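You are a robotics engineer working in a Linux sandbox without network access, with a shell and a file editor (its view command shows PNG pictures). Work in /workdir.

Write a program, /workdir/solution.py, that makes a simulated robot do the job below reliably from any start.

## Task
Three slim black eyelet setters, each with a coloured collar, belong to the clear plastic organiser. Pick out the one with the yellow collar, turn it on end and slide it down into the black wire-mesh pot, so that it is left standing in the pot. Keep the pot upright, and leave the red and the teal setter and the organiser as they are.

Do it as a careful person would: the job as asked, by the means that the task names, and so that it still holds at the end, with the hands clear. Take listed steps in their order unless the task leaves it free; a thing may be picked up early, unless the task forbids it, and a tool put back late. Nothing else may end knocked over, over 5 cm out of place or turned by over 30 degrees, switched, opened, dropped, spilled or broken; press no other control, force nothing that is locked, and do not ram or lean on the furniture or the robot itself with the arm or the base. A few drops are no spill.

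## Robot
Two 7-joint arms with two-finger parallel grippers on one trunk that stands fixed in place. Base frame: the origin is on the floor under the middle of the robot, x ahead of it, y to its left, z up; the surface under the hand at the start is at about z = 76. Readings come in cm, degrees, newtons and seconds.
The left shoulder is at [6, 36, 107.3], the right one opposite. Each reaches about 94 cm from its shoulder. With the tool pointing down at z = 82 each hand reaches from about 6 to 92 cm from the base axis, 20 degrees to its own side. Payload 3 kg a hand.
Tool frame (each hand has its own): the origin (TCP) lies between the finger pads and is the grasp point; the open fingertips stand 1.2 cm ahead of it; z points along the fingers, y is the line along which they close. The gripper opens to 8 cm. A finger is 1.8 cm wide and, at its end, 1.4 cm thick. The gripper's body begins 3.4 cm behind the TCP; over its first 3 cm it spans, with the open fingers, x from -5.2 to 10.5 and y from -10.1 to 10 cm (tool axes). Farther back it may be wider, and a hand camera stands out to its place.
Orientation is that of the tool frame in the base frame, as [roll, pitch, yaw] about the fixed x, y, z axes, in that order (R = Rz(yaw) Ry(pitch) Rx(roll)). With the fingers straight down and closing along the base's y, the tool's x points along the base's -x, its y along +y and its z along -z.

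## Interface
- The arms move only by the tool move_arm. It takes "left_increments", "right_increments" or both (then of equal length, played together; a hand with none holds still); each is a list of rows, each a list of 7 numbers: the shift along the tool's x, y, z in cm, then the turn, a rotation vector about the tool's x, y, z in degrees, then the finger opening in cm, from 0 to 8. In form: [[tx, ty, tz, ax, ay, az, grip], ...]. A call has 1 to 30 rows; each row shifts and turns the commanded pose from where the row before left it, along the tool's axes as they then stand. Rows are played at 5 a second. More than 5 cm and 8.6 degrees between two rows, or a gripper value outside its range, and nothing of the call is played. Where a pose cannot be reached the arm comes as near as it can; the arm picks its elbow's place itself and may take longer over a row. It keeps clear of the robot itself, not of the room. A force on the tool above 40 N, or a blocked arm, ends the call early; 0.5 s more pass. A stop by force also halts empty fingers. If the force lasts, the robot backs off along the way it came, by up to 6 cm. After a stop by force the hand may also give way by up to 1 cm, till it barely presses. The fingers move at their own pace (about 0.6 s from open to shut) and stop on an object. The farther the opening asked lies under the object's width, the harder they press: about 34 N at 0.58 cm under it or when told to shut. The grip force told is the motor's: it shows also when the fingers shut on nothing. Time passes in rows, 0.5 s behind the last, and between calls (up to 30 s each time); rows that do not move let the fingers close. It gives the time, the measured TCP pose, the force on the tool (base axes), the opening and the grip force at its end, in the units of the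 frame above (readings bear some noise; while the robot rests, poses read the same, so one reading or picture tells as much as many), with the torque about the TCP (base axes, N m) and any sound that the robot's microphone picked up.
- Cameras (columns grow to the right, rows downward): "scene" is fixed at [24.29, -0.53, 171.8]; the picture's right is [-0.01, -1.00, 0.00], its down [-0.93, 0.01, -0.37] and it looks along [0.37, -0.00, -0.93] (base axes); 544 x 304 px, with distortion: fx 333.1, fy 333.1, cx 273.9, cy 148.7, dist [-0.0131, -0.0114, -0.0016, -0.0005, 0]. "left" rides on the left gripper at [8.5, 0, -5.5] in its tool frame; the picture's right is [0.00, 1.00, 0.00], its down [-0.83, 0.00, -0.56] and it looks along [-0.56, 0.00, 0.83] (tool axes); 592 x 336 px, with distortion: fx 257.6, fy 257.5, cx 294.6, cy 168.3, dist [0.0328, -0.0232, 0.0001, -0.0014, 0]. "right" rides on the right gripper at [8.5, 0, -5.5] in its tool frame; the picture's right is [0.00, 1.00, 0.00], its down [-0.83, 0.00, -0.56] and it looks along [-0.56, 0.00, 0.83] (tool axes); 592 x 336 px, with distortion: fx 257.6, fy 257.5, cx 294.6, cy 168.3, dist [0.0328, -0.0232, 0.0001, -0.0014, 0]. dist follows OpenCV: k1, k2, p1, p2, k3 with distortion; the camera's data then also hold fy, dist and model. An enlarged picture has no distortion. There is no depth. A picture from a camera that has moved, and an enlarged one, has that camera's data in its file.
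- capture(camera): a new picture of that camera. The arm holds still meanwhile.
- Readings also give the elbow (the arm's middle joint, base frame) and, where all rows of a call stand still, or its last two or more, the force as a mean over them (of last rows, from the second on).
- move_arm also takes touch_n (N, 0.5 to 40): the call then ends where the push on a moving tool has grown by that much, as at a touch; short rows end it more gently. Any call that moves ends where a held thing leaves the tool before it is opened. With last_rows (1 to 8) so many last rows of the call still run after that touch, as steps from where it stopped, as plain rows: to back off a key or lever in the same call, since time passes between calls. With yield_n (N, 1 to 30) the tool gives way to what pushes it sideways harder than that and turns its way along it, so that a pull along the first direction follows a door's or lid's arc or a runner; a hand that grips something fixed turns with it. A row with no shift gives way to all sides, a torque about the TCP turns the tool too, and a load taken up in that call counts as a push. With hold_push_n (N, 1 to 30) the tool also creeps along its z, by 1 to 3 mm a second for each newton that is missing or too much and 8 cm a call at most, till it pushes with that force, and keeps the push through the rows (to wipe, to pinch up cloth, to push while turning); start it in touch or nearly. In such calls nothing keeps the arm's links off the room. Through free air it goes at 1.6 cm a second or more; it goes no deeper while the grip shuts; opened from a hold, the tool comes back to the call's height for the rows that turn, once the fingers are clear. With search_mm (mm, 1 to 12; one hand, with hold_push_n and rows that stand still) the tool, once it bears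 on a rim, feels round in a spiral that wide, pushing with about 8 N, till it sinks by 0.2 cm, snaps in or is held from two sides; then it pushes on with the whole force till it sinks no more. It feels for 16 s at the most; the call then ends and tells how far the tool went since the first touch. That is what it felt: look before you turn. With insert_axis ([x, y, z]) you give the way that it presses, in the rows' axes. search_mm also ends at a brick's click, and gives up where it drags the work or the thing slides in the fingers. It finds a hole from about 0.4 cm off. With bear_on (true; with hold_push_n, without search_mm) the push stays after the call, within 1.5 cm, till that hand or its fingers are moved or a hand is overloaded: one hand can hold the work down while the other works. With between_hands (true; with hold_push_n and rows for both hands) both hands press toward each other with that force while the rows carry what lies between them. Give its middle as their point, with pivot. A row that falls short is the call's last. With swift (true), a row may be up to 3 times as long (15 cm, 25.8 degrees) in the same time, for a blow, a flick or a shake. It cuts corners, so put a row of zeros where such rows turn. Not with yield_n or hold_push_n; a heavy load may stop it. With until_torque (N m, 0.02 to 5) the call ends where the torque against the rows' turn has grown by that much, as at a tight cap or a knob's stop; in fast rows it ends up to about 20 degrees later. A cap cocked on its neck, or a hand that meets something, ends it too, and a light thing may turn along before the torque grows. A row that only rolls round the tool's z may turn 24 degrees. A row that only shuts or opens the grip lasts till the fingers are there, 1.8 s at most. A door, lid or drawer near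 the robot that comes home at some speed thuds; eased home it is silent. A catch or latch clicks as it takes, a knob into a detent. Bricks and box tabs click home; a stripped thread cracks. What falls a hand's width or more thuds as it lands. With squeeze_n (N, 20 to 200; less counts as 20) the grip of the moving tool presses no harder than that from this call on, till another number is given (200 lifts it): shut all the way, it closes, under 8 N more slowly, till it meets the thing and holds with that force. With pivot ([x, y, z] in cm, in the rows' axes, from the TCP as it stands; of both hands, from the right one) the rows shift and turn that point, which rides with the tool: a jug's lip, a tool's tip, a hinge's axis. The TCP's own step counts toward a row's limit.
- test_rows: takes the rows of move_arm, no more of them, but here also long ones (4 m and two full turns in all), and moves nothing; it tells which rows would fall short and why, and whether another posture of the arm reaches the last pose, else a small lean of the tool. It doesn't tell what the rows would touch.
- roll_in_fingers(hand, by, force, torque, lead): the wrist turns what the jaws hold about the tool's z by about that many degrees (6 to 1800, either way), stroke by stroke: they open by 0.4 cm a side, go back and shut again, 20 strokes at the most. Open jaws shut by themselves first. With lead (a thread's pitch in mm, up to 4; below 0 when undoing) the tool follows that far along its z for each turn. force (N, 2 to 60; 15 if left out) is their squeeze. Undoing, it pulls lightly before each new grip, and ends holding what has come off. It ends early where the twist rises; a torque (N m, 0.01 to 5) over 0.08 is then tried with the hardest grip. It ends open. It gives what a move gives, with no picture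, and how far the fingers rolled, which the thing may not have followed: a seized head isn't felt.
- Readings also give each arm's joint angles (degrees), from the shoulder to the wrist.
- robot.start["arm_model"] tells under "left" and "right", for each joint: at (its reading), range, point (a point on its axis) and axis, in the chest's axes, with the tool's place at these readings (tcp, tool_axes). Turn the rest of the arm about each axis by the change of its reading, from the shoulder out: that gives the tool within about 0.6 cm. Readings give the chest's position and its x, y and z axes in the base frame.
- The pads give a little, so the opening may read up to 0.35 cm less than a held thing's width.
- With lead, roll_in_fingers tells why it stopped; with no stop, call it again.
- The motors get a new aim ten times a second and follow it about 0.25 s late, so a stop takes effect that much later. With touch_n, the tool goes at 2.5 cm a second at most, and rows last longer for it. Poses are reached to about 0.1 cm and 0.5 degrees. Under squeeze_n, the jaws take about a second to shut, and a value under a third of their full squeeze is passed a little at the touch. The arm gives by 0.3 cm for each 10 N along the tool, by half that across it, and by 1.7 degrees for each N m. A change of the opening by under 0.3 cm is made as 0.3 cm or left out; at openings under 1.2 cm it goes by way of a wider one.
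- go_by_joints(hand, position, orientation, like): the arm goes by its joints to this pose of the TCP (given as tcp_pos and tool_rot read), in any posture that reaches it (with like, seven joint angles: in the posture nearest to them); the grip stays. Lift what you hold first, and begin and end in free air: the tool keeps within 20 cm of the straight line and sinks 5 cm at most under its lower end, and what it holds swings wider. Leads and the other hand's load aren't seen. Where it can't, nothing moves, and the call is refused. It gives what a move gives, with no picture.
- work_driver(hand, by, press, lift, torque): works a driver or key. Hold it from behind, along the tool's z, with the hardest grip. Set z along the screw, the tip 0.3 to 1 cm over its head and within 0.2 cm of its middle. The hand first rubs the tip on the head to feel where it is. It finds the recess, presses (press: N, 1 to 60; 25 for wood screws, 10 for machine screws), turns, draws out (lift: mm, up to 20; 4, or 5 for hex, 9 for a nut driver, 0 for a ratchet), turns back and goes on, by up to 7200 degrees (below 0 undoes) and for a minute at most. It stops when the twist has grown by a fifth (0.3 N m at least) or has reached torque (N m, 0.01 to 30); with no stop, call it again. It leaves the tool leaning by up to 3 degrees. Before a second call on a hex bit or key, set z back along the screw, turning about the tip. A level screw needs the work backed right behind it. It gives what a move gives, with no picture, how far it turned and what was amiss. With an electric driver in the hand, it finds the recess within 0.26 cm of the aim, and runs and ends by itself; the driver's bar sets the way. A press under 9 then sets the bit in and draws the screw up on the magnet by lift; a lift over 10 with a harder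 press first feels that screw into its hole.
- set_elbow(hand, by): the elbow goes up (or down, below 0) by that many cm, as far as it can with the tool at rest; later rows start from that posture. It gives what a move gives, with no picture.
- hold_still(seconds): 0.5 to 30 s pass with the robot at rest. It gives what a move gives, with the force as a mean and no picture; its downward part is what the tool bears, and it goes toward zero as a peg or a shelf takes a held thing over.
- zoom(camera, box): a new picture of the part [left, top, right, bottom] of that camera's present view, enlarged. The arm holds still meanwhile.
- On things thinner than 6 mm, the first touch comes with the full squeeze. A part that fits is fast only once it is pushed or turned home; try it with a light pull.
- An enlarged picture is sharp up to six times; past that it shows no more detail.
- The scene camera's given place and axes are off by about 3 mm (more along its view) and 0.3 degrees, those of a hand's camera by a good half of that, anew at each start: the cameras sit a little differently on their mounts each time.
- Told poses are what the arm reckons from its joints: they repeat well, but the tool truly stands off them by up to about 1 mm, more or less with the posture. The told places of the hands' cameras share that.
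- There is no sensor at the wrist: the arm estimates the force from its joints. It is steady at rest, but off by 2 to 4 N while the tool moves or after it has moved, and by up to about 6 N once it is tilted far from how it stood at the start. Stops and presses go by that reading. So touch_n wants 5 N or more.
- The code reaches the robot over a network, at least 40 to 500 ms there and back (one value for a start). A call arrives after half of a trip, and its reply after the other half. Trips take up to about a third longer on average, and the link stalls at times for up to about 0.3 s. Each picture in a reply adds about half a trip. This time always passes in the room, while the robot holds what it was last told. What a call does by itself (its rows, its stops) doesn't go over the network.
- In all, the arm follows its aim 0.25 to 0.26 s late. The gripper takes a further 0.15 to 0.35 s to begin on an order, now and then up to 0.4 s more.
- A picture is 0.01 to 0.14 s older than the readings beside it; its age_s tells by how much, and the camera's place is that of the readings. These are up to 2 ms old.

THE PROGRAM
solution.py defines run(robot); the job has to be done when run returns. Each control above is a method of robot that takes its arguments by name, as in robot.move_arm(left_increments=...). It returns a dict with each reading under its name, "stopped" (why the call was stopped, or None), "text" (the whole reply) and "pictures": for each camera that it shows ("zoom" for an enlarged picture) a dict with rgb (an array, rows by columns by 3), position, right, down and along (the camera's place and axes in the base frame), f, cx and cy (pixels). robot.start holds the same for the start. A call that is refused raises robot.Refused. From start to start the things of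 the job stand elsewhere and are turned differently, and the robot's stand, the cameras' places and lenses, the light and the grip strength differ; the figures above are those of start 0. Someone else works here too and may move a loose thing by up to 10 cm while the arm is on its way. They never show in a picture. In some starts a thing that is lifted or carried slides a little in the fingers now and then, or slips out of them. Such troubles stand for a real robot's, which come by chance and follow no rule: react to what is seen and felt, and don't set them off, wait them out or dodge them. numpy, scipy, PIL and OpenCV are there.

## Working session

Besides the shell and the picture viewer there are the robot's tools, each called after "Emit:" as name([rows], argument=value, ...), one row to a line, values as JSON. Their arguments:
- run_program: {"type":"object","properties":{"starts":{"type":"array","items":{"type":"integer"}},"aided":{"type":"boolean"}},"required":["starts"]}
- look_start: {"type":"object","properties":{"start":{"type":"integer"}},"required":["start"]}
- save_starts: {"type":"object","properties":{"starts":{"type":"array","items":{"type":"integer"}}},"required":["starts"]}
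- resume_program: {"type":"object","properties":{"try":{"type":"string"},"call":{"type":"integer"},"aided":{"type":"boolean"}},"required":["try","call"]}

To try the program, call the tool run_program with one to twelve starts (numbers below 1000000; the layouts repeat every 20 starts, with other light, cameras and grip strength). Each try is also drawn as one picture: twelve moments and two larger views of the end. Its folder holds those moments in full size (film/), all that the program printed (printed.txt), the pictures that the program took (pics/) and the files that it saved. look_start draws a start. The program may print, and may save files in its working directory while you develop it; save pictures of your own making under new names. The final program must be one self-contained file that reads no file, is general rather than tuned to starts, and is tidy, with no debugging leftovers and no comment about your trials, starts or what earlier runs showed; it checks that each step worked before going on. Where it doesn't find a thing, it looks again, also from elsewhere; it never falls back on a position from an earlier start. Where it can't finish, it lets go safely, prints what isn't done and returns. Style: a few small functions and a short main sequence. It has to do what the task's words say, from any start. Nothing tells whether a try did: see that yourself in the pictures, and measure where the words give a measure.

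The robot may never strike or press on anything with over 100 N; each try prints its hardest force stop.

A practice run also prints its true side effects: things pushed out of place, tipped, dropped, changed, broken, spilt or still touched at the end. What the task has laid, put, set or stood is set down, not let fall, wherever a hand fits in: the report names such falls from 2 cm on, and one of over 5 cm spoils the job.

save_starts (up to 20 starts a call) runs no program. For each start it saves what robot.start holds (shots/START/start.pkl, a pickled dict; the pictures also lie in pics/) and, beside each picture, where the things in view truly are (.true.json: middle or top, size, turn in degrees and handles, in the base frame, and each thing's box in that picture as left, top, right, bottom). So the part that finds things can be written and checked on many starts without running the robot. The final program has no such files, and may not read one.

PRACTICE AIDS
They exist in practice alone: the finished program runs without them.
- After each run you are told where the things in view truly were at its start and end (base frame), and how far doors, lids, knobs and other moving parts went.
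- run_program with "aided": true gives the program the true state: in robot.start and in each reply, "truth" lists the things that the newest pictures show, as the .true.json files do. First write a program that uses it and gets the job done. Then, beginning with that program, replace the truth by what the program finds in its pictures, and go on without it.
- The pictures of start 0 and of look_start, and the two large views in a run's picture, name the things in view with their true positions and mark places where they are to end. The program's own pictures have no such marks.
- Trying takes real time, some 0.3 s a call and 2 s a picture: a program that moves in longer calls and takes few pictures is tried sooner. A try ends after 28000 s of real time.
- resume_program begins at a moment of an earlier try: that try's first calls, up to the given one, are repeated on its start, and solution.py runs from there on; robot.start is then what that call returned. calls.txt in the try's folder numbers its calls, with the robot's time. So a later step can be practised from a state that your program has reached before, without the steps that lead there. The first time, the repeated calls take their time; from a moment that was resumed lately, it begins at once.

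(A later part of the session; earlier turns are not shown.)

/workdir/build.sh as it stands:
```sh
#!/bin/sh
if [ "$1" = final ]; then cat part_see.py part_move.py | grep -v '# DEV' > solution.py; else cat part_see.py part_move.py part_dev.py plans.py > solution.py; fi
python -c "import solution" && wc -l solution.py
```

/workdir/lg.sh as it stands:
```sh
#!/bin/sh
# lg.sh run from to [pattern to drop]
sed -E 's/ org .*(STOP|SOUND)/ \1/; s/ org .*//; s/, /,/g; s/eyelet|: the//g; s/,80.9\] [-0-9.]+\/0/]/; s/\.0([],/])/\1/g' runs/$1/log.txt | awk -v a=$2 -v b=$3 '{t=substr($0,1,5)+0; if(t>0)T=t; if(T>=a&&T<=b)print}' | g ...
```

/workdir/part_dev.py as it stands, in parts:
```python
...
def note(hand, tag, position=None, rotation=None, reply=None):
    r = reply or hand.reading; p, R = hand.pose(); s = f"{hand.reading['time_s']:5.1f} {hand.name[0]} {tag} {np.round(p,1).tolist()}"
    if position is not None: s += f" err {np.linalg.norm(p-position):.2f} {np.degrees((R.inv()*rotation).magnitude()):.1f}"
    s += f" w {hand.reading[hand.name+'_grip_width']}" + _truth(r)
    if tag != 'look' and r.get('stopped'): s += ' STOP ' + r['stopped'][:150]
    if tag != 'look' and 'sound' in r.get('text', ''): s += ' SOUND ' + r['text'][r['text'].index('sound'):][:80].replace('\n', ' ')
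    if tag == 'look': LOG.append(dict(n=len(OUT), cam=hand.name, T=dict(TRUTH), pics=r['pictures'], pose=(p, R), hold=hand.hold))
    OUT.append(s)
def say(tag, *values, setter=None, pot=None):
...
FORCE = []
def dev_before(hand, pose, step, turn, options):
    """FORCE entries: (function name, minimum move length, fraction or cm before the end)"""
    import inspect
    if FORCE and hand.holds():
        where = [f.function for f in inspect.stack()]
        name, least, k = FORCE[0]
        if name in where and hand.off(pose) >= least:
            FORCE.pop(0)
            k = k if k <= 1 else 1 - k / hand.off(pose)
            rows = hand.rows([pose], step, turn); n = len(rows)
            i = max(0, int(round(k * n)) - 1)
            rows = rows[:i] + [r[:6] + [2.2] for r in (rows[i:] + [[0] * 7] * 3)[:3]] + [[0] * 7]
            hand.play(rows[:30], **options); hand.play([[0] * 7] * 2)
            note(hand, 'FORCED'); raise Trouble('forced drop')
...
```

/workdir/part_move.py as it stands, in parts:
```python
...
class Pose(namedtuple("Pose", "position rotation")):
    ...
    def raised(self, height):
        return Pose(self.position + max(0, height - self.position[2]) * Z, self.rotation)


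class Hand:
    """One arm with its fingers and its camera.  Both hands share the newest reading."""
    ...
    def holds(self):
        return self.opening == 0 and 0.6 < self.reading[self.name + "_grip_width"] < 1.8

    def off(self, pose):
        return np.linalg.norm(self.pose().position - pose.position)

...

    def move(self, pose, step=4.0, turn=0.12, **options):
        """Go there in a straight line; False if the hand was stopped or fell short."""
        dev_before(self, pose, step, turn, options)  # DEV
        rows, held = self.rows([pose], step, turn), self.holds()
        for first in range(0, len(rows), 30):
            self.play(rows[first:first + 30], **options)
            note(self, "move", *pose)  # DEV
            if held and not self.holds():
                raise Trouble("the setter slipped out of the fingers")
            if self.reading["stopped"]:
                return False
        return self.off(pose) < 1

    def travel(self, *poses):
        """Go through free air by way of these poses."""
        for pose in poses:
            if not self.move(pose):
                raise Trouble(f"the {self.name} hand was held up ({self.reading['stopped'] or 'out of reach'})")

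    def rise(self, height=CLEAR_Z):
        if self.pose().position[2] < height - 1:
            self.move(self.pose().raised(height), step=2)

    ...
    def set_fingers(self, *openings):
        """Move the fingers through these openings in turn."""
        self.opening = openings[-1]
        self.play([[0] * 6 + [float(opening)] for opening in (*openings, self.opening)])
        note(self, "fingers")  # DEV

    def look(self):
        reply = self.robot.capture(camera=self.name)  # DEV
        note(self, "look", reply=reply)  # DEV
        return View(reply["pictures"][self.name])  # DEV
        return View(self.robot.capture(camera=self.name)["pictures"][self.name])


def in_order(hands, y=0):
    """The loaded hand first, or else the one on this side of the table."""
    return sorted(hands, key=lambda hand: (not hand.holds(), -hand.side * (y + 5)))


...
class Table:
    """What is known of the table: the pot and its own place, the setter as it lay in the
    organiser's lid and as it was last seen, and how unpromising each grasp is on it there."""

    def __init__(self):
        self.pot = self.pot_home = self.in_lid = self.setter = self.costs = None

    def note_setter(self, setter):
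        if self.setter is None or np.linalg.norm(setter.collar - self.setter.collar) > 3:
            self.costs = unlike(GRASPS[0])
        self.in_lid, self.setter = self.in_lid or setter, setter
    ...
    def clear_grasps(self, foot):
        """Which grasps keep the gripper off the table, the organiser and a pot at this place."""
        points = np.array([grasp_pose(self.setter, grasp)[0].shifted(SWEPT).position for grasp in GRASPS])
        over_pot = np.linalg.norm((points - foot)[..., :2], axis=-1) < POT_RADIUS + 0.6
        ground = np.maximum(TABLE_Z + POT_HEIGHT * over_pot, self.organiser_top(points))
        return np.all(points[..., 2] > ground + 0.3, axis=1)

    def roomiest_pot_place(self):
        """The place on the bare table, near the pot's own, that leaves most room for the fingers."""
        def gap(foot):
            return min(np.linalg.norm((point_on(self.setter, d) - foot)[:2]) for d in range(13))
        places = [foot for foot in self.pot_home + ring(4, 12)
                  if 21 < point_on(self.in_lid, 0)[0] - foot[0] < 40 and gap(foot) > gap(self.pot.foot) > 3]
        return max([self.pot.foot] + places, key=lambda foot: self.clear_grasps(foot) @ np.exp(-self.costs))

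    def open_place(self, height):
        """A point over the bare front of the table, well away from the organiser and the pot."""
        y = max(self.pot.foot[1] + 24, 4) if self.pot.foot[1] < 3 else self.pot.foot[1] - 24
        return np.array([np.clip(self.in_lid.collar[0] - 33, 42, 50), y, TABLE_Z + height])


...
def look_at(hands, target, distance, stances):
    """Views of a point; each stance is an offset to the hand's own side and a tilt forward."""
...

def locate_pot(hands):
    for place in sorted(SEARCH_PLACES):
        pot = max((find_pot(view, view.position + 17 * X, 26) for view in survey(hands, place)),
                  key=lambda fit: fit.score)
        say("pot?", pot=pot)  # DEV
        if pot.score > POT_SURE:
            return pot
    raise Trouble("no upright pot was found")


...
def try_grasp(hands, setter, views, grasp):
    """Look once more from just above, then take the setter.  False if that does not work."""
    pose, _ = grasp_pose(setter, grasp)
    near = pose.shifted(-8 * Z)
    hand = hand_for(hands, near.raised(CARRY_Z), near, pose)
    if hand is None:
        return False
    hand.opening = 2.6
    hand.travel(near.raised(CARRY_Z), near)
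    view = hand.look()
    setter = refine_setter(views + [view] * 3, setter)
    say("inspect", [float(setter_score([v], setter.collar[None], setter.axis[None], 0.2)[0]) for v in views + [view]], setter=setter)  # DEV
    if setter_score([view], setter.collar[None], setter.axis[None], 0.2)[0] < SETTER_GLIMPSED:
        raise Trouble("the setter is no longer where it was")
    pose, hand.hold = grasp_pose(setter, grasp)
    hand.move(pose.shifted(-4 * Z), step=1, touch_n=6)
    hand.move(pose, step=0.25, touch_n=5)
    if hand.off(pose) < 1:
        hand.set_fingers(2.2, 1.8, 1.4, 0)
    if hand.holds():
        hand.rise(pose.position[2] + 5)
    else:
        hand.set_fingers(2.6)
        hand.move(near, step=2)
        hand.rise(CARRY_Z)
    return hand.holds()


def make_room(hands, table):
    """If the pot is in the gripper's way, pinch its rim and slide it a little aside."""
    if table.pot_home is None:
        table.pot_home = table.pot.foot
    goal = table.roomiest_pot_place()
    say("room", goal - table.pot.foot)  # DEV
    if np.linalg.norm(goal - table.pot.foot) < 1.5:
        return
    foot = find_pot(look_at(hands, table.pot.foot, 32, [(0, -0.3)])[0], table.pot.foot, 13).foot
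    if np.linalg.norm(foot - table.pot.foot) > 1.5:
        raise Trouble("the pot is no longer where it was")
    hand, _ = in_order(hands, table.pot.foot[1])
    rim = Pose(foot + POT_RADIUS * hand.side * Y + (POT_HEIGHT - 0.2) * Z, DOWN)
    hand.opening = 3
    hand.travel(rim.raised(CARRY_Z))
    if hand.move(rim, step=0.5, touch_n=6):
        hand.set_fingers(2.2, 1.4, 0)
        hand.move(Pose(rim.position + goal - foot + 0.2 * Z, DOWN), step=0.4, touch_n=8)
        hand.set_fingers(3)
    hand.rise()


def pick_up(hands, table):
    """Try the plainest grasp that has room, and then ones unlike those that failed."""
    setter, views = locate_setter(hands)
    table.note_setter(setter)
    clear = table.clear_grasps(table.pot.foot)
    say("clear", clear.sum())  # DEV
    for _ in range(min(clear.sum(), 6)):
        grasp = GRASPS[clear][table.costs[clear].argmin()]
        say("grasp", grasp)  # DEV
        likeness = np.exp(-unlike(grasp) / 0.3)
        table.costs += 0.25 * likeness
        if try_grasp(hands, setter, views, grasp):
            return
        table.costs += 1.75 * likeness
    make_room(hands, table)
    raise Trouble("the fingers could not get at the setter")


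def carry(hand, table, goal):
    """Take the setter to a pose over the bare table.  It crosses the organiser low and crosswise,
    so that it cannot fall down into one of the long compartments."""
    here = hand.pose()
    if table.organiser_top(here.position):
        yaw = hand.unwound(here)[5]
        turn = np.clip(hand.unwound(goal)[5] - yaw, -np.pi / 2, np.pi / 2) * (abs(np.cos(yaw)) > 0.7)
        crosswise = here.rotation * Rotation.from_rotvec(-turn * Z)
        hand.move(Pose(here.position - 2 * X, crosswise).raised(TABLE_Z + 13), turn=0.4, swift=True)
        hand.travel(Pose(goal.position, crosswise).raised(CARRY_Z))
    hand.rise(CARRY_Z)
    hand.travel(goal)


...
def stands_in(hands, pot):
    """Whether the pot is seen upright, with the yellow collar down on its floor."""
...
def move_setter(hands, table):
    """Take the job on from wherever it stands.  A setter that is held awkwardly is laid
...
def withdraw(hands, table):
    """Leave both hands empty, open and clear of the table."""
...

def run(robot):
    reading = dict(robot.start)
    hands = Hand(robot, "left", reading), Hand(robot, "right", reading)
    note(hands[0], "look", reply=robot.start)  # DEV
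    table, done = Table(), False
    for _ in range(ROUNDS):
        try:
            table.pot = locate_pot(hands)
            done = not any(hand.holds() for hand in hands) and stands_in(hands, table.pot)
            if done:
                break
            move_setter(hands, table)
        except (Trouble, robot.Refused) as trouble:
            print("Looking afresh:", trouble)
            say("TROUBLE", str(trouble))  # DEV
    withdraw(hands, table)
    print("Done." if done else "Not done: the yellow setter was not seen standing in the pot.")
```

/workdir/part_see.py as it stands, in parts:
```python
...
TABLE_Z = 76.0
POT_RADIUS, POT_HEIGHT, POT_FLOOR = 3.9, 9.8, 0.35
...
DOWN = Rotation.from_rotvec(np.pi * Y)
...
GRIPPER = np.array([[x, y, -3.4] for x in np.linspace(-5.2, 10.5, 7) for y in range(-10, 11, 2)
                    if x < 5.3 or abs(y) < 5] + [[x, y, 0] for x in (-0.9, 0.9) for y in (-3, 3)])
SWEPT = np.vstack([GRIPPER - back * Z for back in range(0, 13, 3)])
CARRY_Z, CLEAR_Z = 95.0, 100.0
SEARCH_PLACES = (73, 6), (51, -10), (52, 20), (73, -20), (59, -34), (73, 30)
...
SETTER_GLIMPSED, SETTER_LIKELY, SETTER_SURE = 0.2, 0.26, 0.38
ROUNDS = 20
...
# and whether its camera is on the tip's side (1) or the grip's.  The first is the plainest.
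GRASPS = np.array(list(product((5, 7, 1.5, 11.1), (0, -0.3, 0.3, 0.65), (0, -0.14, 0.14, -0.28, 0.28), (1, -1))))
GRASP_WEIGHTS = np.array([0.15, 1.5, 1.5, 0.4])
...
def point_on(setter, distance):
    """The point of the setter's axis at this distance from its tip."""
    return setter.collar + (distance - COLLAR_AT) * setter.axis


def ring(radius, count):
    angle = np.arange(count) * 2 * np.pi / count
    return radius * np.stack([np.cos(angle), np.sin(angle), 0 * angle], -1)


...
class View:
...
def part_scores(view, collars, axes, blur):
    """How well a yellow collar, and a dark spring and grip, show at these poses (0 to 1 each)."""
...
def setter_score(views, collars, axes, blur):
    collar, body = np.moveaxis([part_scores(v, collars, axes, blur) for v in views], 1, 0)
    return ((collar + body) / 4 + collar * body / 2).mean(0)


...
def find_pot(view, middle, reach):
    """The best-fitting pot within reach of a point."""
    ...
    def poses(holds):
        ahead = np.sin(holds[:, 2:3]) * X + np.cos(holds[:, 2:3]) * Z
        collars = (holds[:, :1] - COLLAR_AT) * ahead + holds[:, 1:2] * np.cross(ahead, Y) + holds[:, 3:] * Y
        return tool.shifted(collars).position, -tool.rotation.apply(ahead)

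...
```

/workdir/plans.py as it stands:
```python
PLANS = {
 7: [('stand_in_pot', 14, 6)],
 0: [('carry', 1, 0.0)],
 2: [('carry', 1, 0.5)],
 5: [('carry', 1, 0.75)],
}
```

View /workdir/v/a.png

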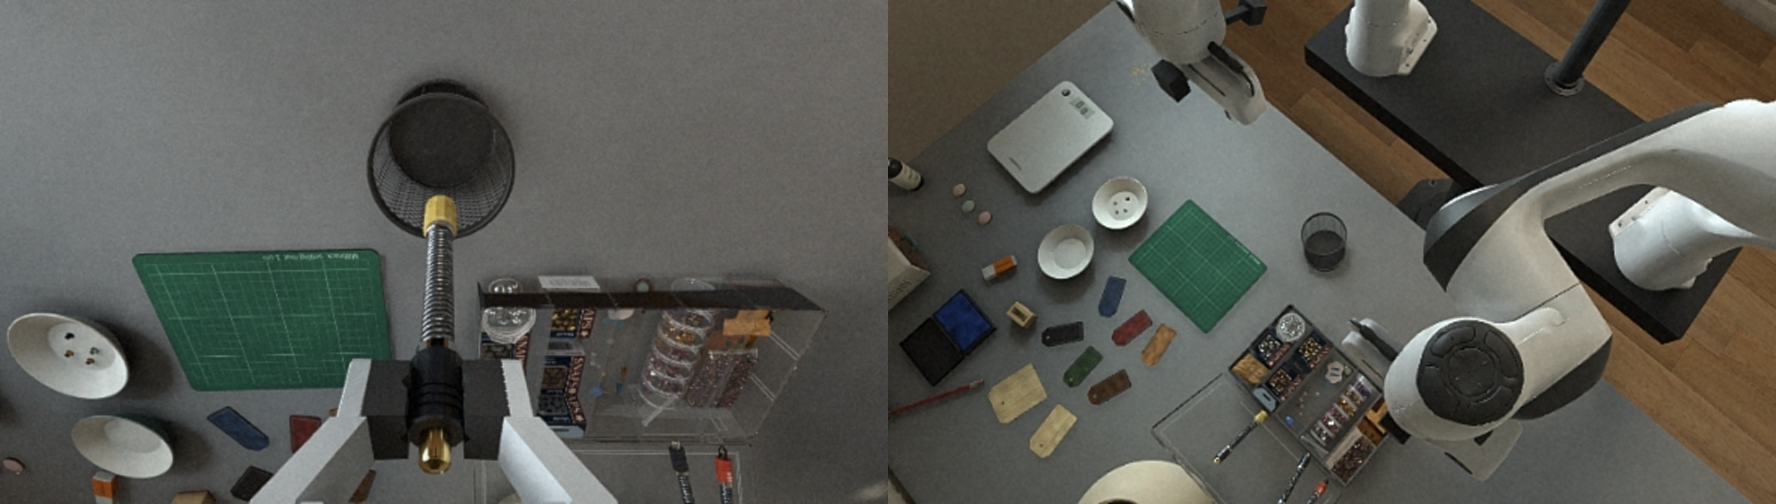

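```bash
cd /workdir && ./lg.sh 011_start0 112 2000 'look|setter\?|w 8|w 7.9|pot\?|verify' | sed -E 's/STOP stopped in row [0-9]+ \([a-z ]+\)/STOP/; s/force on the tool.*/touch/; s/ tool\[[^]]*\]//' | cut -c1-125 | grep -E 'touch|fingers.* w (0|1)|w 1\.' | head -20; ls runs/011_start0 runs/010_start0; grep -n -A28 'def _run' runs/011_start0/solution.py 2>/dev/null | tail -40;  ./lg.sh 012_start2 46 100 'look|setter\?|w 8|w 7.9|pot\?|verify' | cut -c1-110 | sed -n '4,12p'
```

```text
120.0 l move [78.7,9.1,83.1] err 0.66 0.2 w 2.4 yell[79,6.3,81.8] 180/90 lid 144.6 STOP touch
121.6 l fingers [78.7,9.1,83.1] w 1.23 yell[79.1,6.2,82] 179/90 lid 144.9
122.9 l move [78.7,9.2,85.5] err 0.14 0.0 w 1.23 yell[79.1,6.3,84.4] 179/90 lid 144.9
125.0 l move [78.7,9,83.4] err 0.17 0.0 w 1.23 yell[79.1,6.2,82.2] 179/90 lid 144.9
runs/010_start0:
calls.txt
film
film.png
pics
printed.txt
solution.py

runs/011_start0:
calls.txt
film
film.png
log.pkl
log.txt
pics
printed.txt
solution.py
670:def _run(robot):
671-    reading = dict(robot.start)
672-    hands = Hand(robot, "left", reading), Hand(robot, "right", reading)
673-    hand = hands[0]
674-    def truth():
675-        hand.look()
676-        c = np.array(TRUTH['yellow eyelet setter']['centre']); a = unit(np.array(TRUTH['yellow setter grip']['axis']))
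677-        return Setter(c - (4.65 - COLLAR_AT) * a, a, 1)
678-    def org(): return [TRUTH[k]['centre'] for k in ('bead organiser', 'red eyelet setter', 'teal eyelet setter') if k in TRUTH]
679-    for roll, opening, dist in ((0.33, 2.0, 5), (0.33, 3.0, 5), (0.45, 2.0, 5), (0.45, 3.0, 5), (0.27, 2.0, 5), (0.33, 2.4, 1.8)):
680-        s = truth()
681-        pose, _ = grasp_pose(s, (dist, 0, roll, 0, 1))
682-        if pose.rotation.apply(Z)[0] < 0: pose, _ = grasp_pose(s, (dist, 0, -roll, 0, 1))
683-        hand.travel(pose.shifted(-8 * Z).raised(93), pose.shifted(-4 * Z), opening=opening)
684-        hand.move(pose, step=0.2, touch_n=5)
685-        short = hand.off(pose); f = reading['left_ft_force']
686-        hand.set_fingers(0); w = reading['left_grip_width']; short2 = hand.off(pose)
687-        z0 = hand.pose().position[2]
688-        try: hand.move(hand.pose().raised(z0 + 2.5), step=1)
689-        except Trouble: pass
690-        ok = hand.holds(); s2 = truth()
691-        print(roll, opening, dist, 'short', round(short, 2), round(short2, 2), f, 'w', w, ok, np.round(s2.collar - s.collar, 1), np.round(s2.axis, 2), org())
692-        if ok: hand.move(Pose(hand.pose().position - 2.2 * Z, hand.pose().rotation), step=0.5)
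693-        hand.set_fingers(2.0); hand.rise(93)
 51.5 l move [40.1,40,105.9] err 0.13 0.3 w 0.0 yell[77.2,8.6,81.8] -169/87 tool[42.5,-3]
      close [0.78,0.75,0.65] mid [76.9,8.4,81.6] ax [0.14,-0.99,0] score 0.73 ERR ax 0.12 lat 0.37
      clear 7
      grasp [5,0,0.14,0,1]
 80.2 l move [75.8,7.9,95.1] err 0.11 0.4 w 2.63 yell[77.2,8.6,81.8] -169/87 tool[42.5,-3]
 81.2 l move [75.7,7.9,90.2] err 0.05 0.2 w 2.63 yell[77.2,8.6,81.8] -169/87 tool[42.5,-3]
      inspect [0.78,0.64,0.52,0.49] mid [77,8.6,81.5] ax [0.08,-0.99,0.08] score 0.57 ERR ax -0.00 lat 0.33
 84.7 l move [76.4,8.5,86.1] err 0.12 0.4 w 2.63 yell[77.2,8.6,81.8] -169/87 tool[42.5,-3]
 88.7 l move [76.9,8.3,82.8] err 0.51 0.1 w 2.63 yell[77.2,8.6,81.8] -169/87 tool[42.5,-3] STOP stopped in row
```

```bash
cd /workdir && python - <<'E'
s=open('part_see.py').read()
s=s.replace("[[x, y, 0] for x in (-0.9, 0.9) for y in (-3, 3)]","[[x, y, -1] for x in (-0.9, 0.9) for y in (-3, 3)]")
s=s.replace("(0, -0.14, 0.14, -0.28, 0.28)","(0, -0.15, 0.15, -0.3, 0.3)")
open('part_see.py','w').write(s)

s=open('part_move.py').read()
s=s.replace('''    def move(self, pose, step=4.0, turn=0.12, **options):
        """Go there in a straight line; False if the hand was stopped or fell short."""
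        dev_before(self, pose, step, turn, options)  # DEV
        rows, held = self.rows([pose], step, turn), self.holds()
''','''    def move(self, *poses, step=4.0, turn=0.12, **options):
        """Go through these poses in straight lines; False if the hand was stopped or fell short."""
        dev_before(self, poses, step, turn, options)  # DEV
        rows, held = self.rows(poses, step, turn), self.holds()
''').replace('note(self, "move", *pose)','note(self, "move", *poses[-1])').replace("        return self.off(pose) < 1\n","        return self.off(poses[-1]) < 1\n")
a=s.index("    def roomiest_pot_place"); b=s.index("    def open_place")
s=s[:a]+'''    def roomiest_pot_place(self):
        """The pot's place, or one on the bare table away from the setter that suits the fingers better."""
        foot = self.pot.foot
        away = min(((foot - point_on(self.setter, d)) * (X + Y) for d in range(13)), key=np.linalg.norm)
        places = [place for place in foot + ring(11, 12) if (place - foot) @ away >= 0 and abs(place[1]) < 39
                  and 21 < (point_on(self.in_lid, 0) - place)[0] < 40]
        return max([foot] + places, key=lambda place: self.clear_grasps(place) @ np.exp(-self.costs))

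'''+s[b:]
s=s.replace("self.pot = self.pot_home = self.in_lid = self.setter = self.costs = None","self.pot = self.in_lid = self.setter = self.costs = None\n        self.pot_shift = np.zeros(3)")
s=s.replace('''    """What is known of the table: the pot and its own place, the setter as it lay in the
    organiser's lid and as it was last seen, and how unpromising each grasp is on it there."""''','''    """What is known of the table: the pot and how far the hands have slid it, the setter as it lay
    in the organiser's lid and as it was last seen, and how unpromising each grasp is on it there."""''')
a=s.index("def make_room"); b=s.index("def pick_up")
s=s[:a]+'''def slide_pot(hands, table, shift):
    """Pinch the pot's rim, on a side that is free, and slide the pot along the table."""
    pot = find_pot(look_at(hands, table.pot.foot, 32, [(0, -0.3)])[0], table.pot.foot, 13)
    hand, _ = in_order(hands, table.pot.foot[1])
    say("slide", shift, pot=pot)  # DEV
    for side in (Y, -Y):
        rim = Pose(pot.foot + POT_RADIUS * side + POT_HEIGHT * Z, DOWN)
        hand.opening = 2.6
        hand.travel(rim.raised(CARRY_Z))
        if hand.move(rim, step=0.5, touch_n=6):
            hand.set_fingers(1.8, 0)
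            hand.move(Pose(rim.position + shift + 0.15 * Z, DOWN), step=0.6, turn=0.1)
            hand.set_fingers(2.6)
            hand.rise()
            table.pot = find_pot(hand.look(), pot.foot + shift / 2, 15)
            say("slid", pot=table.pot)  # DEV
            table.pot_shift += table.pot.foot - pot.foot
            return
        hand.rise(CARRY_Z)


'''+s[b:]
s=s.replace("    make_room(hands, table)\n",'''    shift = table.roomiest_pot_place() - table.pot.foot
    if shift.any():
        slide_pot(hands, table, shift)
''')
s=s.replace("    hand.opening = 2.6\n    hand.travel(near.raised","    hand.opening = 2.4\n    hand.travel(near.raised").replace("hand.set_fingers(2.2, 1.8, 1.4, 0)","hand.set_fingers(1.9, 1.4, 0)").replace("        hand.set_fingers(2.6)\n        hand.move(near","        hand.set_fingers(2.4)\n        hand.move(near").replace("    if hand.off(pose) < 1:\n        hand.set_fingers(1.9","    if hand.off(pose) < 1.3:\n        hand.set_fingers(1.9")
s=s.replace("    if setter_score([view], setter.collar[None], setter.axis[None], 0.2)[0] < SETTER_GLIMPSED:","    if np.max(part_scores(view, setter.collar[None], setter.axis[None], 0.2)) < SETTER_LIKELY:")
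s=s.replace('''        hand.move(Pose(here.position - 2 * X, crosswise).raised(TABLE_Z + 13), turn=0.4, swift=True)
        hand.travel(Pose(goal.position, crosswise).raised(CARRY_Z))
''','''        hand.move(Pose(here.position - 2 * X, crosswise).raised(TABLE_Z + 13),
                  Pose(goal.position, crosswise).raised(CARRY_Z), turn=0.42, swift=True)
''')
s=s.replace('''def locate_pot(hands):
    for place in sorted(SEARCH_PLACES):
''','''def locate_pot(hands, pot):
    """Search the table for the pot, beginning where it last stood, if that is known."""
    for place in ([pot.foot[:2]] if pot else []) + sorted(SEARCH_PLACES):
''')
a=s.index("def run(robot)")
s=s[:a]+'''def finished(hands, table):
    """Look at how things stand and take the next step; True if nothing was left to do."""
    table.pot = locate_pot(hands, table.pot)
    if any(hand.holds() for hand in hands) or not stands_in(hands, table.pot):
        move_setter(hands, table)
    elif np.linalg.norm(table.pot_shift) > 2:
        slide_pot(hands, table, -table.pot_shift)
    else:
        return True
    return False


def run(robot):
    reading = dict(robot.start)
    hands = Hand(robot, "left", reading), Hand(robot, "right", reading)
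    note(hands[0], "look", reply=robot.start)  # DEV
    table, done = Table(), False
    for _ in range(ROUNDS):
        try:
            done = finished(hands, table)
        except (Trouble, robot.Refused) as trouble:
            print("Looking afresh:", trouble)
            say("TROUBLE", str(trouble))  # DEV
        if done:
            break
    withdraw(hands, table)
    print("Done." if done else "Not done: the yellow setter was not seen standing in the pot, in the pot's own place.")
'''
open('part_move.py','w').write(s)

s=open('part_dev.py').read()
s=s.replace("def dev_before(hand, pose, step, turn, options):","def dev_before(hand, poses, step, turn, options):").replace("    import inspect\n","    import inspect\n    pose = poses[-1]\n").replace("rows = hand.rows([pose], step, turn); n = len(rows)\n            i = max(0, int(round(k * n)) - 1)","rows = hand.rows(poses, step, turn); n = len(rows)\n            i = max(0, int(round(k * n)) - 1) if k >= 0 else int(-k) - 1")
open('part_dev.py','w').write(s)
E
printf "PLANS = {\n 7: [('stand_in_pot', 14, 5)],\n 0: [('carry', 1, -2)],\n 2: [('carry', 1, -3)],\n 5: [('carry', 1, -4)],\n 6: [('carry', 1, -1)],\n}\n" > plans.py; ./build.sh
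```

```text
776 solution.py
```

Emit:
run_program(starts=[31,7,0,2,5,26], aided=true)

```text
start 31: the program ran to its end; ended at 106 s after 62 calls; force stops 0; side effects: none; picture: runs/016_start31/film.png
truly, at the start (base frame, cm): yellow eyelet setter middle [76.5, 1.2, 84.0], turned -90.0 degrees; tool pot middle [48.7, -14.6, 80.9], turned -18.0 degrees; gem jar lid middle [57.9, 10.3, 78.2], turned -90.0 degrees; purple gem jar middle [59.2, 10.3, 78.2], turned -90.0 degrees; topaz gem jar middle [61.2, 10.3, 78.2], turned -90.0 degrees; torn envelope middle [59.7, 16.0, 78.2], turned -90.0 degrees; amber gem jar middle [63.2, 10.3, 78.2], turned -90.0 degrees; green button middle [59.9, 18.2, 77.4], turned -70.0 degrees; letter charm middle [58.3, 6.6, 76.3], turned -90.0 degrees; maroon button middle [61.0, 18.1, 77.4], turned -70.0 degrees; brad box middle [59.9, 16.2, 76.7], turned -90.0 degrees; mauve gem jar middle [65.2, 10.3, 78.2], turned -90.0 degrees; ribbon slide middle [60.7, 4.8, 76.3], turned -90.0 degrees; bead organiser middle [65.1, 5.0, 78.7], turned -90.0 degrees; gold star snap box middle [60.7, -0.5, 77.3], turned -91.0 degrees; rose gem jar middle [67.2, 10.3, 78.2], turned -90.0 degrees
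truly, at the end (base frame, cm): yellow eyelet setter middle [50.2, -14.4, 80.9], turned 179.0 degrees; tool pot middle [48.8, -14.6, 80.9], turned -18.0 degrees; yellow setter grip middle [51.5, -14.2, 85.3], slid to -0.0 (shut 0.0, open 4.0); press lever middle [70.1, 54.0, 90.2], turned to -48.0 degrees (shut -48.0, open 1.0); eyelet dish middle [65.0, -48.0, 77.2], turned -90.0 degrees; setting mat middle [63.0, -28.5, 76.1], turned -89.0 degrees; torn envelope middle [59.7, 16.0, 78.2], turned -90.0 degrees; brad box middle [59.9, 16.2, 76.7], turned -90.0 degrees; embossing press middle [67.7, 54.0, 79.2], turned -90.0 degrees; gem jar lid middle [57.9, 10.3, 78.2], turned -90.0 degrees
truly, parts that move: press lever turns from -48 (shut) to 1 (open) degrees: -48 at the start, -48 to -48 on the way, -48 at the end; teal setter grip slides from 0 (shut) to 40 (open) mm: -0 at the start, -0 to -0 on the way, -0 at the end; yellow setter grip slides from 0 (shut) to 40 (open) mm: -0 at the start, -0 to 0.1 on the way, -0 at the end; organiser lid turns from 0 (shut) to 144 (open) degrees: 144.1 at the start, 144.1 to 144.2 on the way, 144.2 at the end; red setter grip slides from 0 (shut) to 40 (open) mm: -0 at the start, -0 to -0 on the way, -0 at the end
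Done.

start 7: the program ran to its end; ended at 86 s after 58 calls; force stops 0; side effects: none; picture: runs/016_start7/film.png
truly, at the start (base frame, cm): yellow eyelet setter middle [81.5, 1.2, 84.0], turned -90.0 degrees; tool pot middle [49.5, -12.0, 80.9], turned 61.0 degrees; torn envelope middle [64.7, 16.0, 78.2], turned -90.0 degrees; gem jar lid middle [62.9, 10.3, 78.2], turned -90.0 degrees; green button middle [64.9, 18.2, 77.4], turned -70.0 degrees; maroon button middle [66.0, 18.2, 77.4], turned -70.0 degrees; purple gem jar middle [64.2, 10.3, 78.2], turned -90.0 degrees; black button middle [67.1, 18.2, 77.3], turned -70.0 degrees; brad box middle [64.9, 16.2, 76.7], turned -90.0 degrees; topaz gem jar middle [66.2, 10.3, 78.2], turned -90.0 degrees; amber gem jar middle [68.2, 10.3, 78.2], turned -90.0 degrees; mauve gem jar middle [70.2, 10.3, 78.2], turned -90.0 degrees; letter charm middle [63.3, 6.6, 76.3], turned -90.0 degrees; seed bead bag middle [73.4, 16.2, 78.8], turned -90.0 degrees; rose gem jar middle [72.2, 10.3, 78.2], turned -90.0 degrees; leaf charm packet middle [72.5, 16.1, 76.8], turned -90.0 degrees
truly, at the end (base frame, cm): yellow eyelet setter middle [49.6, -13.8, 81.0], turned 17.0 degrees; tool pot middle [49.8, -12.1, 80.9], turned 60.0 degrees; yellow setter grip middle [49.8, -14.9, 85.3], slid to -0.0 (shut 0.0, open 4.0); press lever middle [75.1, 54.0, 90.2], turned to -48.0 degrees (shut -48.0, open 1.0); eyelet dish middle [70.0, -48.0, 77.2], turned -90.0 degrees; setting mat middle [68.0, -28.5, 76.1], turned -88.0 degrees; torn envelope middle [64.7, 16.0, 78.2], turned -90.0 degrees
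truly, parts that move: press lever turns from -48 (shut) to 1 (open) degrees: -48 at the start, -48 to -48 on the way, -48 at the end; yellow setter grip slides from 0 (shut) to 40 (open) mm: -0 at the start, -0 to 0.2 on the way, -0 at the end; organiser lid turns from 0 (shut) to 144 (open) degrees: 144.1 at the start, 144.1 to 144.2 on the way, 144.2 at the end; teal setter grip slides from 0 (shut) to 40 (open) mm: -0 at the start, -0 to -0 on the way, -0 at the end; red setter grip slides from 0 (shut) to 40 (open) mm: -0 at the start, -0 to -0 on the way, -0 at the end
Looking afresh: forced drop
Done.

start 0: the program ran to its end; ended at 176 s after 107 calls; force stops 0; side effects: none; picture: runs/016_start0/film.png
truly, at the start (base frame, cm): yellow eyelet setter middle [81.5, 6.2, 84.0], turned -90.0 degrees; tool pot middle [51.1, -4.7, 80.9], turned -84.0 degrees; setting mat middle [68.0, -23.5, 76.1], turned -89.0 degrees; eyelet pot lid middle [64.9, -1.1, 78.8], turned -90.0 degrees; torn envelope middle [64.7, 21.0, 78.2], turned -90.0 degrees; green button middle [64.9, 23.2, 77.4], turned -70.0 degrees; gem jar lid middle [62.9, 15.3, 78.2], turned -90.0 degrees; maroon button middle [66.0, 23.1, 77.4], turned -70.0 degrees; purple gem jar middle [64.2, 15.3, 78.2], turned -90.0 degrees; eyelet pot middle [64.7, -1.1, 77.5], turned -90.0 degrees; brad box middle [65.0, 21.2, 76.7], turned -90.0 degrees; topaz gem jar middle [66.2, 15.3, 78.2], turned -90.0 degrees; amber gem jar middle [68.2, 15.3, 78.2], turned -90.0 degrees; eyelet dish middle [70.0, -43.0, 77.2], turned -90.0 degrees; red eyelet setter middle [82.4, 20.8, 84.2], turned -90.0 degrees; pewter flower snap box middle [70.5, -1.2, 77.3], turned -90.0 degrees
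truly, at the end (base frame, cm): yellow eyelet setter middle [52.8, -4.7, 81.0], turned -73.0 degrees; tool pot middle [51.1, -4.7, 80.9], turned -84.0 degrees; black eyelet middle [68.4, -43.4, 77.0], turned -90.0 degrees; torn envelope middle [64.6, 21.0, 78.2], turned -91.0 degrees; eyelet dish middle [70.0, -43.0, 77.2], turned -90.0 degrees; nickel eyelet middle [70.3, -41.8, 77.0], turned -90.0 degrees; maroon button middle [65.9, 23.2, 77.4], turned -71.0 degrees; brass eyelet middle [70.7, -44.5, 77.0], turned -90.0 degrees; press lever middle [75.1, 59.0, 90.2], turned to -48.0 degrees (shut -48.0, open 1.0); copper eyelet middle [71.7, -42.8, 77.0], turned -90.0 degrees; yellow setter grip middle [53.9, -4.7, 85.3], slid to -0.0 (shut 0.0, open 4.0); setting mat middle [68.0, -23.5, 76.1], turned -89.0 degrees; purple gem jar middle [64.1, 15.3, 78.2], turned -91.0 degrees
truly, parts that move: press lever turns from -48 (shut) to 1 (open) degrees: -48 at the start, -48 to -48 on the way, -48 at the end; yellow setter grip slides from 0 (shut) to 40 (open) mm: -0 at the start, -0 to -0 on the way, -0 at the end; organiser lid turns from 0 (shut) to 144 (open) degrees: 144.1 at the start, 144.1 to 145.6 on the way, 145.6 at the end; teal setter grip slides from 0 (shut) to 40 (open) mm: -0 at the start, -0 to -0 on the way, -0 at the end; red setter grip slides from 0 (shut) to 40 (open) mm: -0 at the start, -0 to -0 on the way, -0 at the end
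Looking afresh: forced drop
Done.

start 2: the program ran to its end; ended at 151 s after 103 calls; force stops 0; side effects: none; picture: runs/016_start2/film.png
truly, at the start (base frame, cm): yellow eyelet setter middle [81.5, 6.2, 84.0], turned -90.0 degrees; tool pot middle [42.5, -3.0, 80.9], turned 17.0 degrees; torn envelope middle [64.7, 21.0, 78.2], turned -90.0 degrees; maroon button middle [66.0, 23.1, 77.4], turned -70.0 degrees; red eyelet setter middle [82.4, 20.8, 84.2], turned -90.0 degrees; brad box middle [65.0, 21.2, 76.7], turned -90.0 degrees; red setter grip middle [86.0, 20.9, 86.8], slid to -0.0 (shut 0.0, open 4.0); gem jar lid middle [62.9, 15.3, 78.2], turned -90.0 degrees; purple gem jar middle [64.2, 15.3, 78.2], turned -90.0 degrees; topaz gem jar middle [66.2, 15.3, 78.2], turned -90.0 degrees; teal setter grip middle [80.5, 16.5, 83.3], slid to -0.0 (shut 0.0, open 4.0); seed bead bag middle [73.4, 21.2, 78.8], turned -90.0 degrees; teal eyelet setter middle [84.3, 17.3, 85.8], turned 99.0 degrees; amber gem jar middle [68.2, 15.3, 78.2], turned -90.0 degrees; mauve gem jar middle [70.2, 15.3, 78.2], turned -90.0 degrees; leaf charm packet middle [72.5, 21.1, 76.8], turned -90.0 degrees
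truly, at the end (base frame, cm): yellow eyelet setter middle [44.4, -3.1, 81.0], turned -75.0 degrees; tool pot middle [42.5, -3.0, 80.9], turned 17.0 degrees; black eyelet middle [68.4, -43.4, 77.0], turned -90.0 degrees; torn envelope middle [64.5, 21.0, 78.2], turned -91.0 degrees; eyelet dish middle [70.0, -43.0, 77.2], turned -90.0 degrees; yellow setter grip middle [45.4, -3.2, 85.4], slid to -0.0 (shut 0.0, open 4.0); brad box middle [64.7, 21.2, 76.7], turned -91.0 degrees; gem jar lid middle [62.7, 15.4, 78.2], turned -91.0 degrees; setting mat middle [68.0, -23.5, 76.1], turned -89.0 degrees; purple gem jar middle [64.1, 15.4, 78.2], turned -91.0 degrees
truly, parts that move: red setter grip slides from 0 (shut) to 40 (open) mm: -0 at the start, -0 to -0 on the way, -0 at the end; teal setter grip slides from 0 (shut) to 40 (open) mm: -0 at the start, -0 to -0 on the way, -0 at the end; press lever turns from -48 (shut) to 1 (open) degrees: -48 at the start, -48 to -48 on the way, -48 at the end; yellow setter grip slides from 0 (shut) to 40 (open) mm: -0 at the start, -0 to -0 on the way, -0 at the end; organiser lid turns from 0 (shut) to 144 (open) degrees: 144.1 at the start, 144.1 to 147 on the way, 147 at the end
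Looking afresh: forced drop
Done.

start 5: the program ran to its end; ended at 204 s after 105 calls; force stops 0; side effects: none; picture: runs/016_start5/film.png
truly, at the start (base frame, cm): yellow eyelet setter middle [81.5, 11.2, 84.0], turned -90.0 degrees; tool pot middle [52.8, -1.1, 80.9], turned 13.0 degrees; setting mat middle [68.0, -18.5, 76.1], turned -89.0 degrees; gem jar lid middle [62.9, 20.3, 78.2], turned -90.0 degrees; purple gem jar middle [64.2, 20.3, 78.2], turned -90.0 degrees; torn envelope middle [64.7, 26.0, 78.2], turned -90.0 degrees; topaz gem jar middle [66.2, 20.3, 78.2], turned -90.0 degrees; amber gem jar middle [68.2, 20.3, 78.2], turned -90.0 degrees; green button middle [64.9, 28.2, 77.4], turned -70.0 degrees; maroon button middle [66.0, 28.1, 77.4], turned -70.0 degrees; brad box middle [65.0, 26.2, 76.7], turned -90.0 degrees; mauve gem jar middle [70.2, 20.3, 78.2], turned -90.0 degrees; teal setter grip middle [80.5, 21.5, 83.3], slid to -0.0 (shut 0.0, open 4.0); rose gem jar middle [72.2, 20.3, 78.2], turned -90.0 degrees; red eyelet setter middle [82.4, 25.8, 84.2], turned -90.0 degrees; bead organiser middle [70.1, 15.0, 78.7], turned -90.0 degrees
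truly, at the end (base frame, cm): yellow eyelet setter middle [54.5, -1.1, 81.0], turned 168.0 degrees; tool pot middle [52.8, -1.1, 80.9], turned 13.0 degrees; torn envelope middle [64.6, 26.0, 78.2], turned -91.0 degrees; maroon button middle [65.9, 28.2, 77.4], turned -71.0 degrees; brad box middle [64.8, 26.3, 76.7], turned -91.0 degrees; black eyelet middle [68.4, -38.4, 77.0], turned -90.0 degrees; gem jar lid middle [62.7, 20.4, 78.2], turned -91.0 degrees; eyelet dish middle [70.0, -38.0, 77.2], turned -90.0 degrees; purple gem jar middle [64.1, 20.4, 78.2], turned -91.0 degrees; nickel eyelet middle [70.3, -36.8, 77.0], turned -90.0 degrees; brass eyelet middle [70.7, -39.5, 77.0], turned -90.0 degrees; topaz gem jar middle [66.1, 20.3, 78.2], turned -91.0 degrees; copper eyelet middle [71.7, -37.8, 77.0], turned -90.0 degrees; bead scale tare button middle [61.4, -66.5, 77.9], slid to -0.0 (shut 0.0, open 0.2); letter charm middle [63.1, 16.7, 76.3], turned -91.0 degrees; amber gem jar middle [68.1, 20.3, 78.2], turned -91.0 degrees
truly, parts that move: teal setter grip slides from 0 (shut) to 40 (open) mm: -0 at the start, -0 to -0 on the way, -0 at the end; yellow setter grip slides from 0 (shut) to 40 (open) mm: -0 at the start, -0 to -0 on the way, -0 at the end; organiser lid turns from 0 (shut) to 144 (open) degrees: 144.1 at the start, 144.1 to 146.1 on the way, 146.1 at the end; red setter grip slides from 0 (shut) to 40 (open) mm: -0 at the start, -0 to -0 on the way, -0 at the end; press lever turns from -48 (shut) to 1 (open) degrees: -48 at the start, -48 to -48 on the way, -48 at the end; bead scale tare button slides from 0 (shut) to 2 (open) mm: -0 at the start, -0 to -0 on the way, -0 at the end
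Looking afresh: forced drop
Done.

start 26: the program ran to its end; ended at 286 s after 178 calls; force stops 0; side effects: none; picture: runs/016_start26/film.png
truly, at the start (base frame, cm): yellow eyelet setter middle [76.5, 6.2, 84.0], turned -90.0 degrees; tool pot middle [49.9, -3.5, 80.9], turned 158.0 degrees; gem jar lid middle [57.9, 15.3, 78.2], turned -90.0 degrees; torn envelope middle [59.7, 21.0, 78.2], turned -90.0 degrees; purple gem jar middle [59.2, 15.3, 78.2], turned -90.0 degrees; setting mat middle [63.0, -23.5, 76.1], turned -88.0 degrees; topaz gem jar middle [61.2, 15.3, 78.2], turned -90.0 degrees; green button middle [59.9, 23.2, 77.4], turned -70.0 degrees; maroon button middle [61.0, 23.2, 77.4], turned -70.0 degrees; brad box middle [59.9, 21.2, 76.7], turned -90.0 degrees; amber gem jar middle [63.2, 15.3, 78.2], turned -90.0 degrees; letter charm middle [58.3, 11.6, 76.3], turned -90.0 degrees; mauve gem jar middle [65.2, 15.3, 78.2], turned -90.0 degrees; ribbon slide middle [60.7, 9.8, 76.3], turned -90.0 degrees; eyelet pot lid middle [59.9, -1.1, 78.8], turned -90.0 degrees; tan leather blank middle [78.5, -17.5, 76.1], turned -77.0 degrees
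truly, at the end (base frame, cm): yellow eyelet setter middle [51.4, -3.4, 81.0], turned 149.0 degrees; tool pot middle [49.7, -3.7, 80.9], turned 158.0 degrees; eyelet dish middle [65.0, -43.0, 77.2], turned -90.0 degrees; nickel eyelet middle [65.3, -41.8, 77.0], turned -90.0 degrees; green button middle [59.8, 23.2, 77.4], turned -70.0 degrees; torn envelope middle [59.7, 21.0, 78.2], turned -90.0 degrees; maroon button middle [60.9, 23.2, 77.4], turned -70.0 degrees; copper eyelet middle [66.7, -42.8, 77.0], turned -90.0 degrees; brad box middle [59.9, 21.2, 76.7], turned -90.0 degrees; setting mat middle [63.0, -23.5, 76.1], turned -88.0 degrees; gem jar lid middle [57.8, 15.3, 78.2], turned -90.0 degrees; purple gem jar middle [59.2, 15.3, 78.2], turned -90.0 degrees; topaz gem jar middle [61.2, 15.3, 78.2], turned -90.0 degrees; yellow setter grip middle [52.5, -3.2, 85.3], slid to -0.0 (shut 0.0, open 4.0); amber gem jar middle [63.2, 15.3, 78.2], turned -90.0 degrees; seed bead bag middle [68.3, 21.3, 78.8], turned -91.0 degrees
truly, parts that move: yellow setter grip slides from 0 (shut) to 40 (open) mm: -0 at the start, -0 to -0 on the way, -0 at the end; press lever turns from -48 (shut) to 1 (open) degrees: -48 at the start, -48 to -48 on the way, -48 at the end; teal setter grip slides from 0 (shut) to 40 (open) mm: -0 at the start, -0 to -0 on the way, -0 at the end; organiser lid turns from 0 (shut) to 144 (open) degrees: 144.1 at the start, 144.1 to 144.6 on the way, 144.6 at the end; red setter grip slides from 0 (shut) to 40 (open) mm: -0 at the start, -0 to -0 on the way, -0 at the end
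Looking afresh: the setter slipped out of the fingers
Looking afresh: the setter slipped out of the fingers
Done.
```

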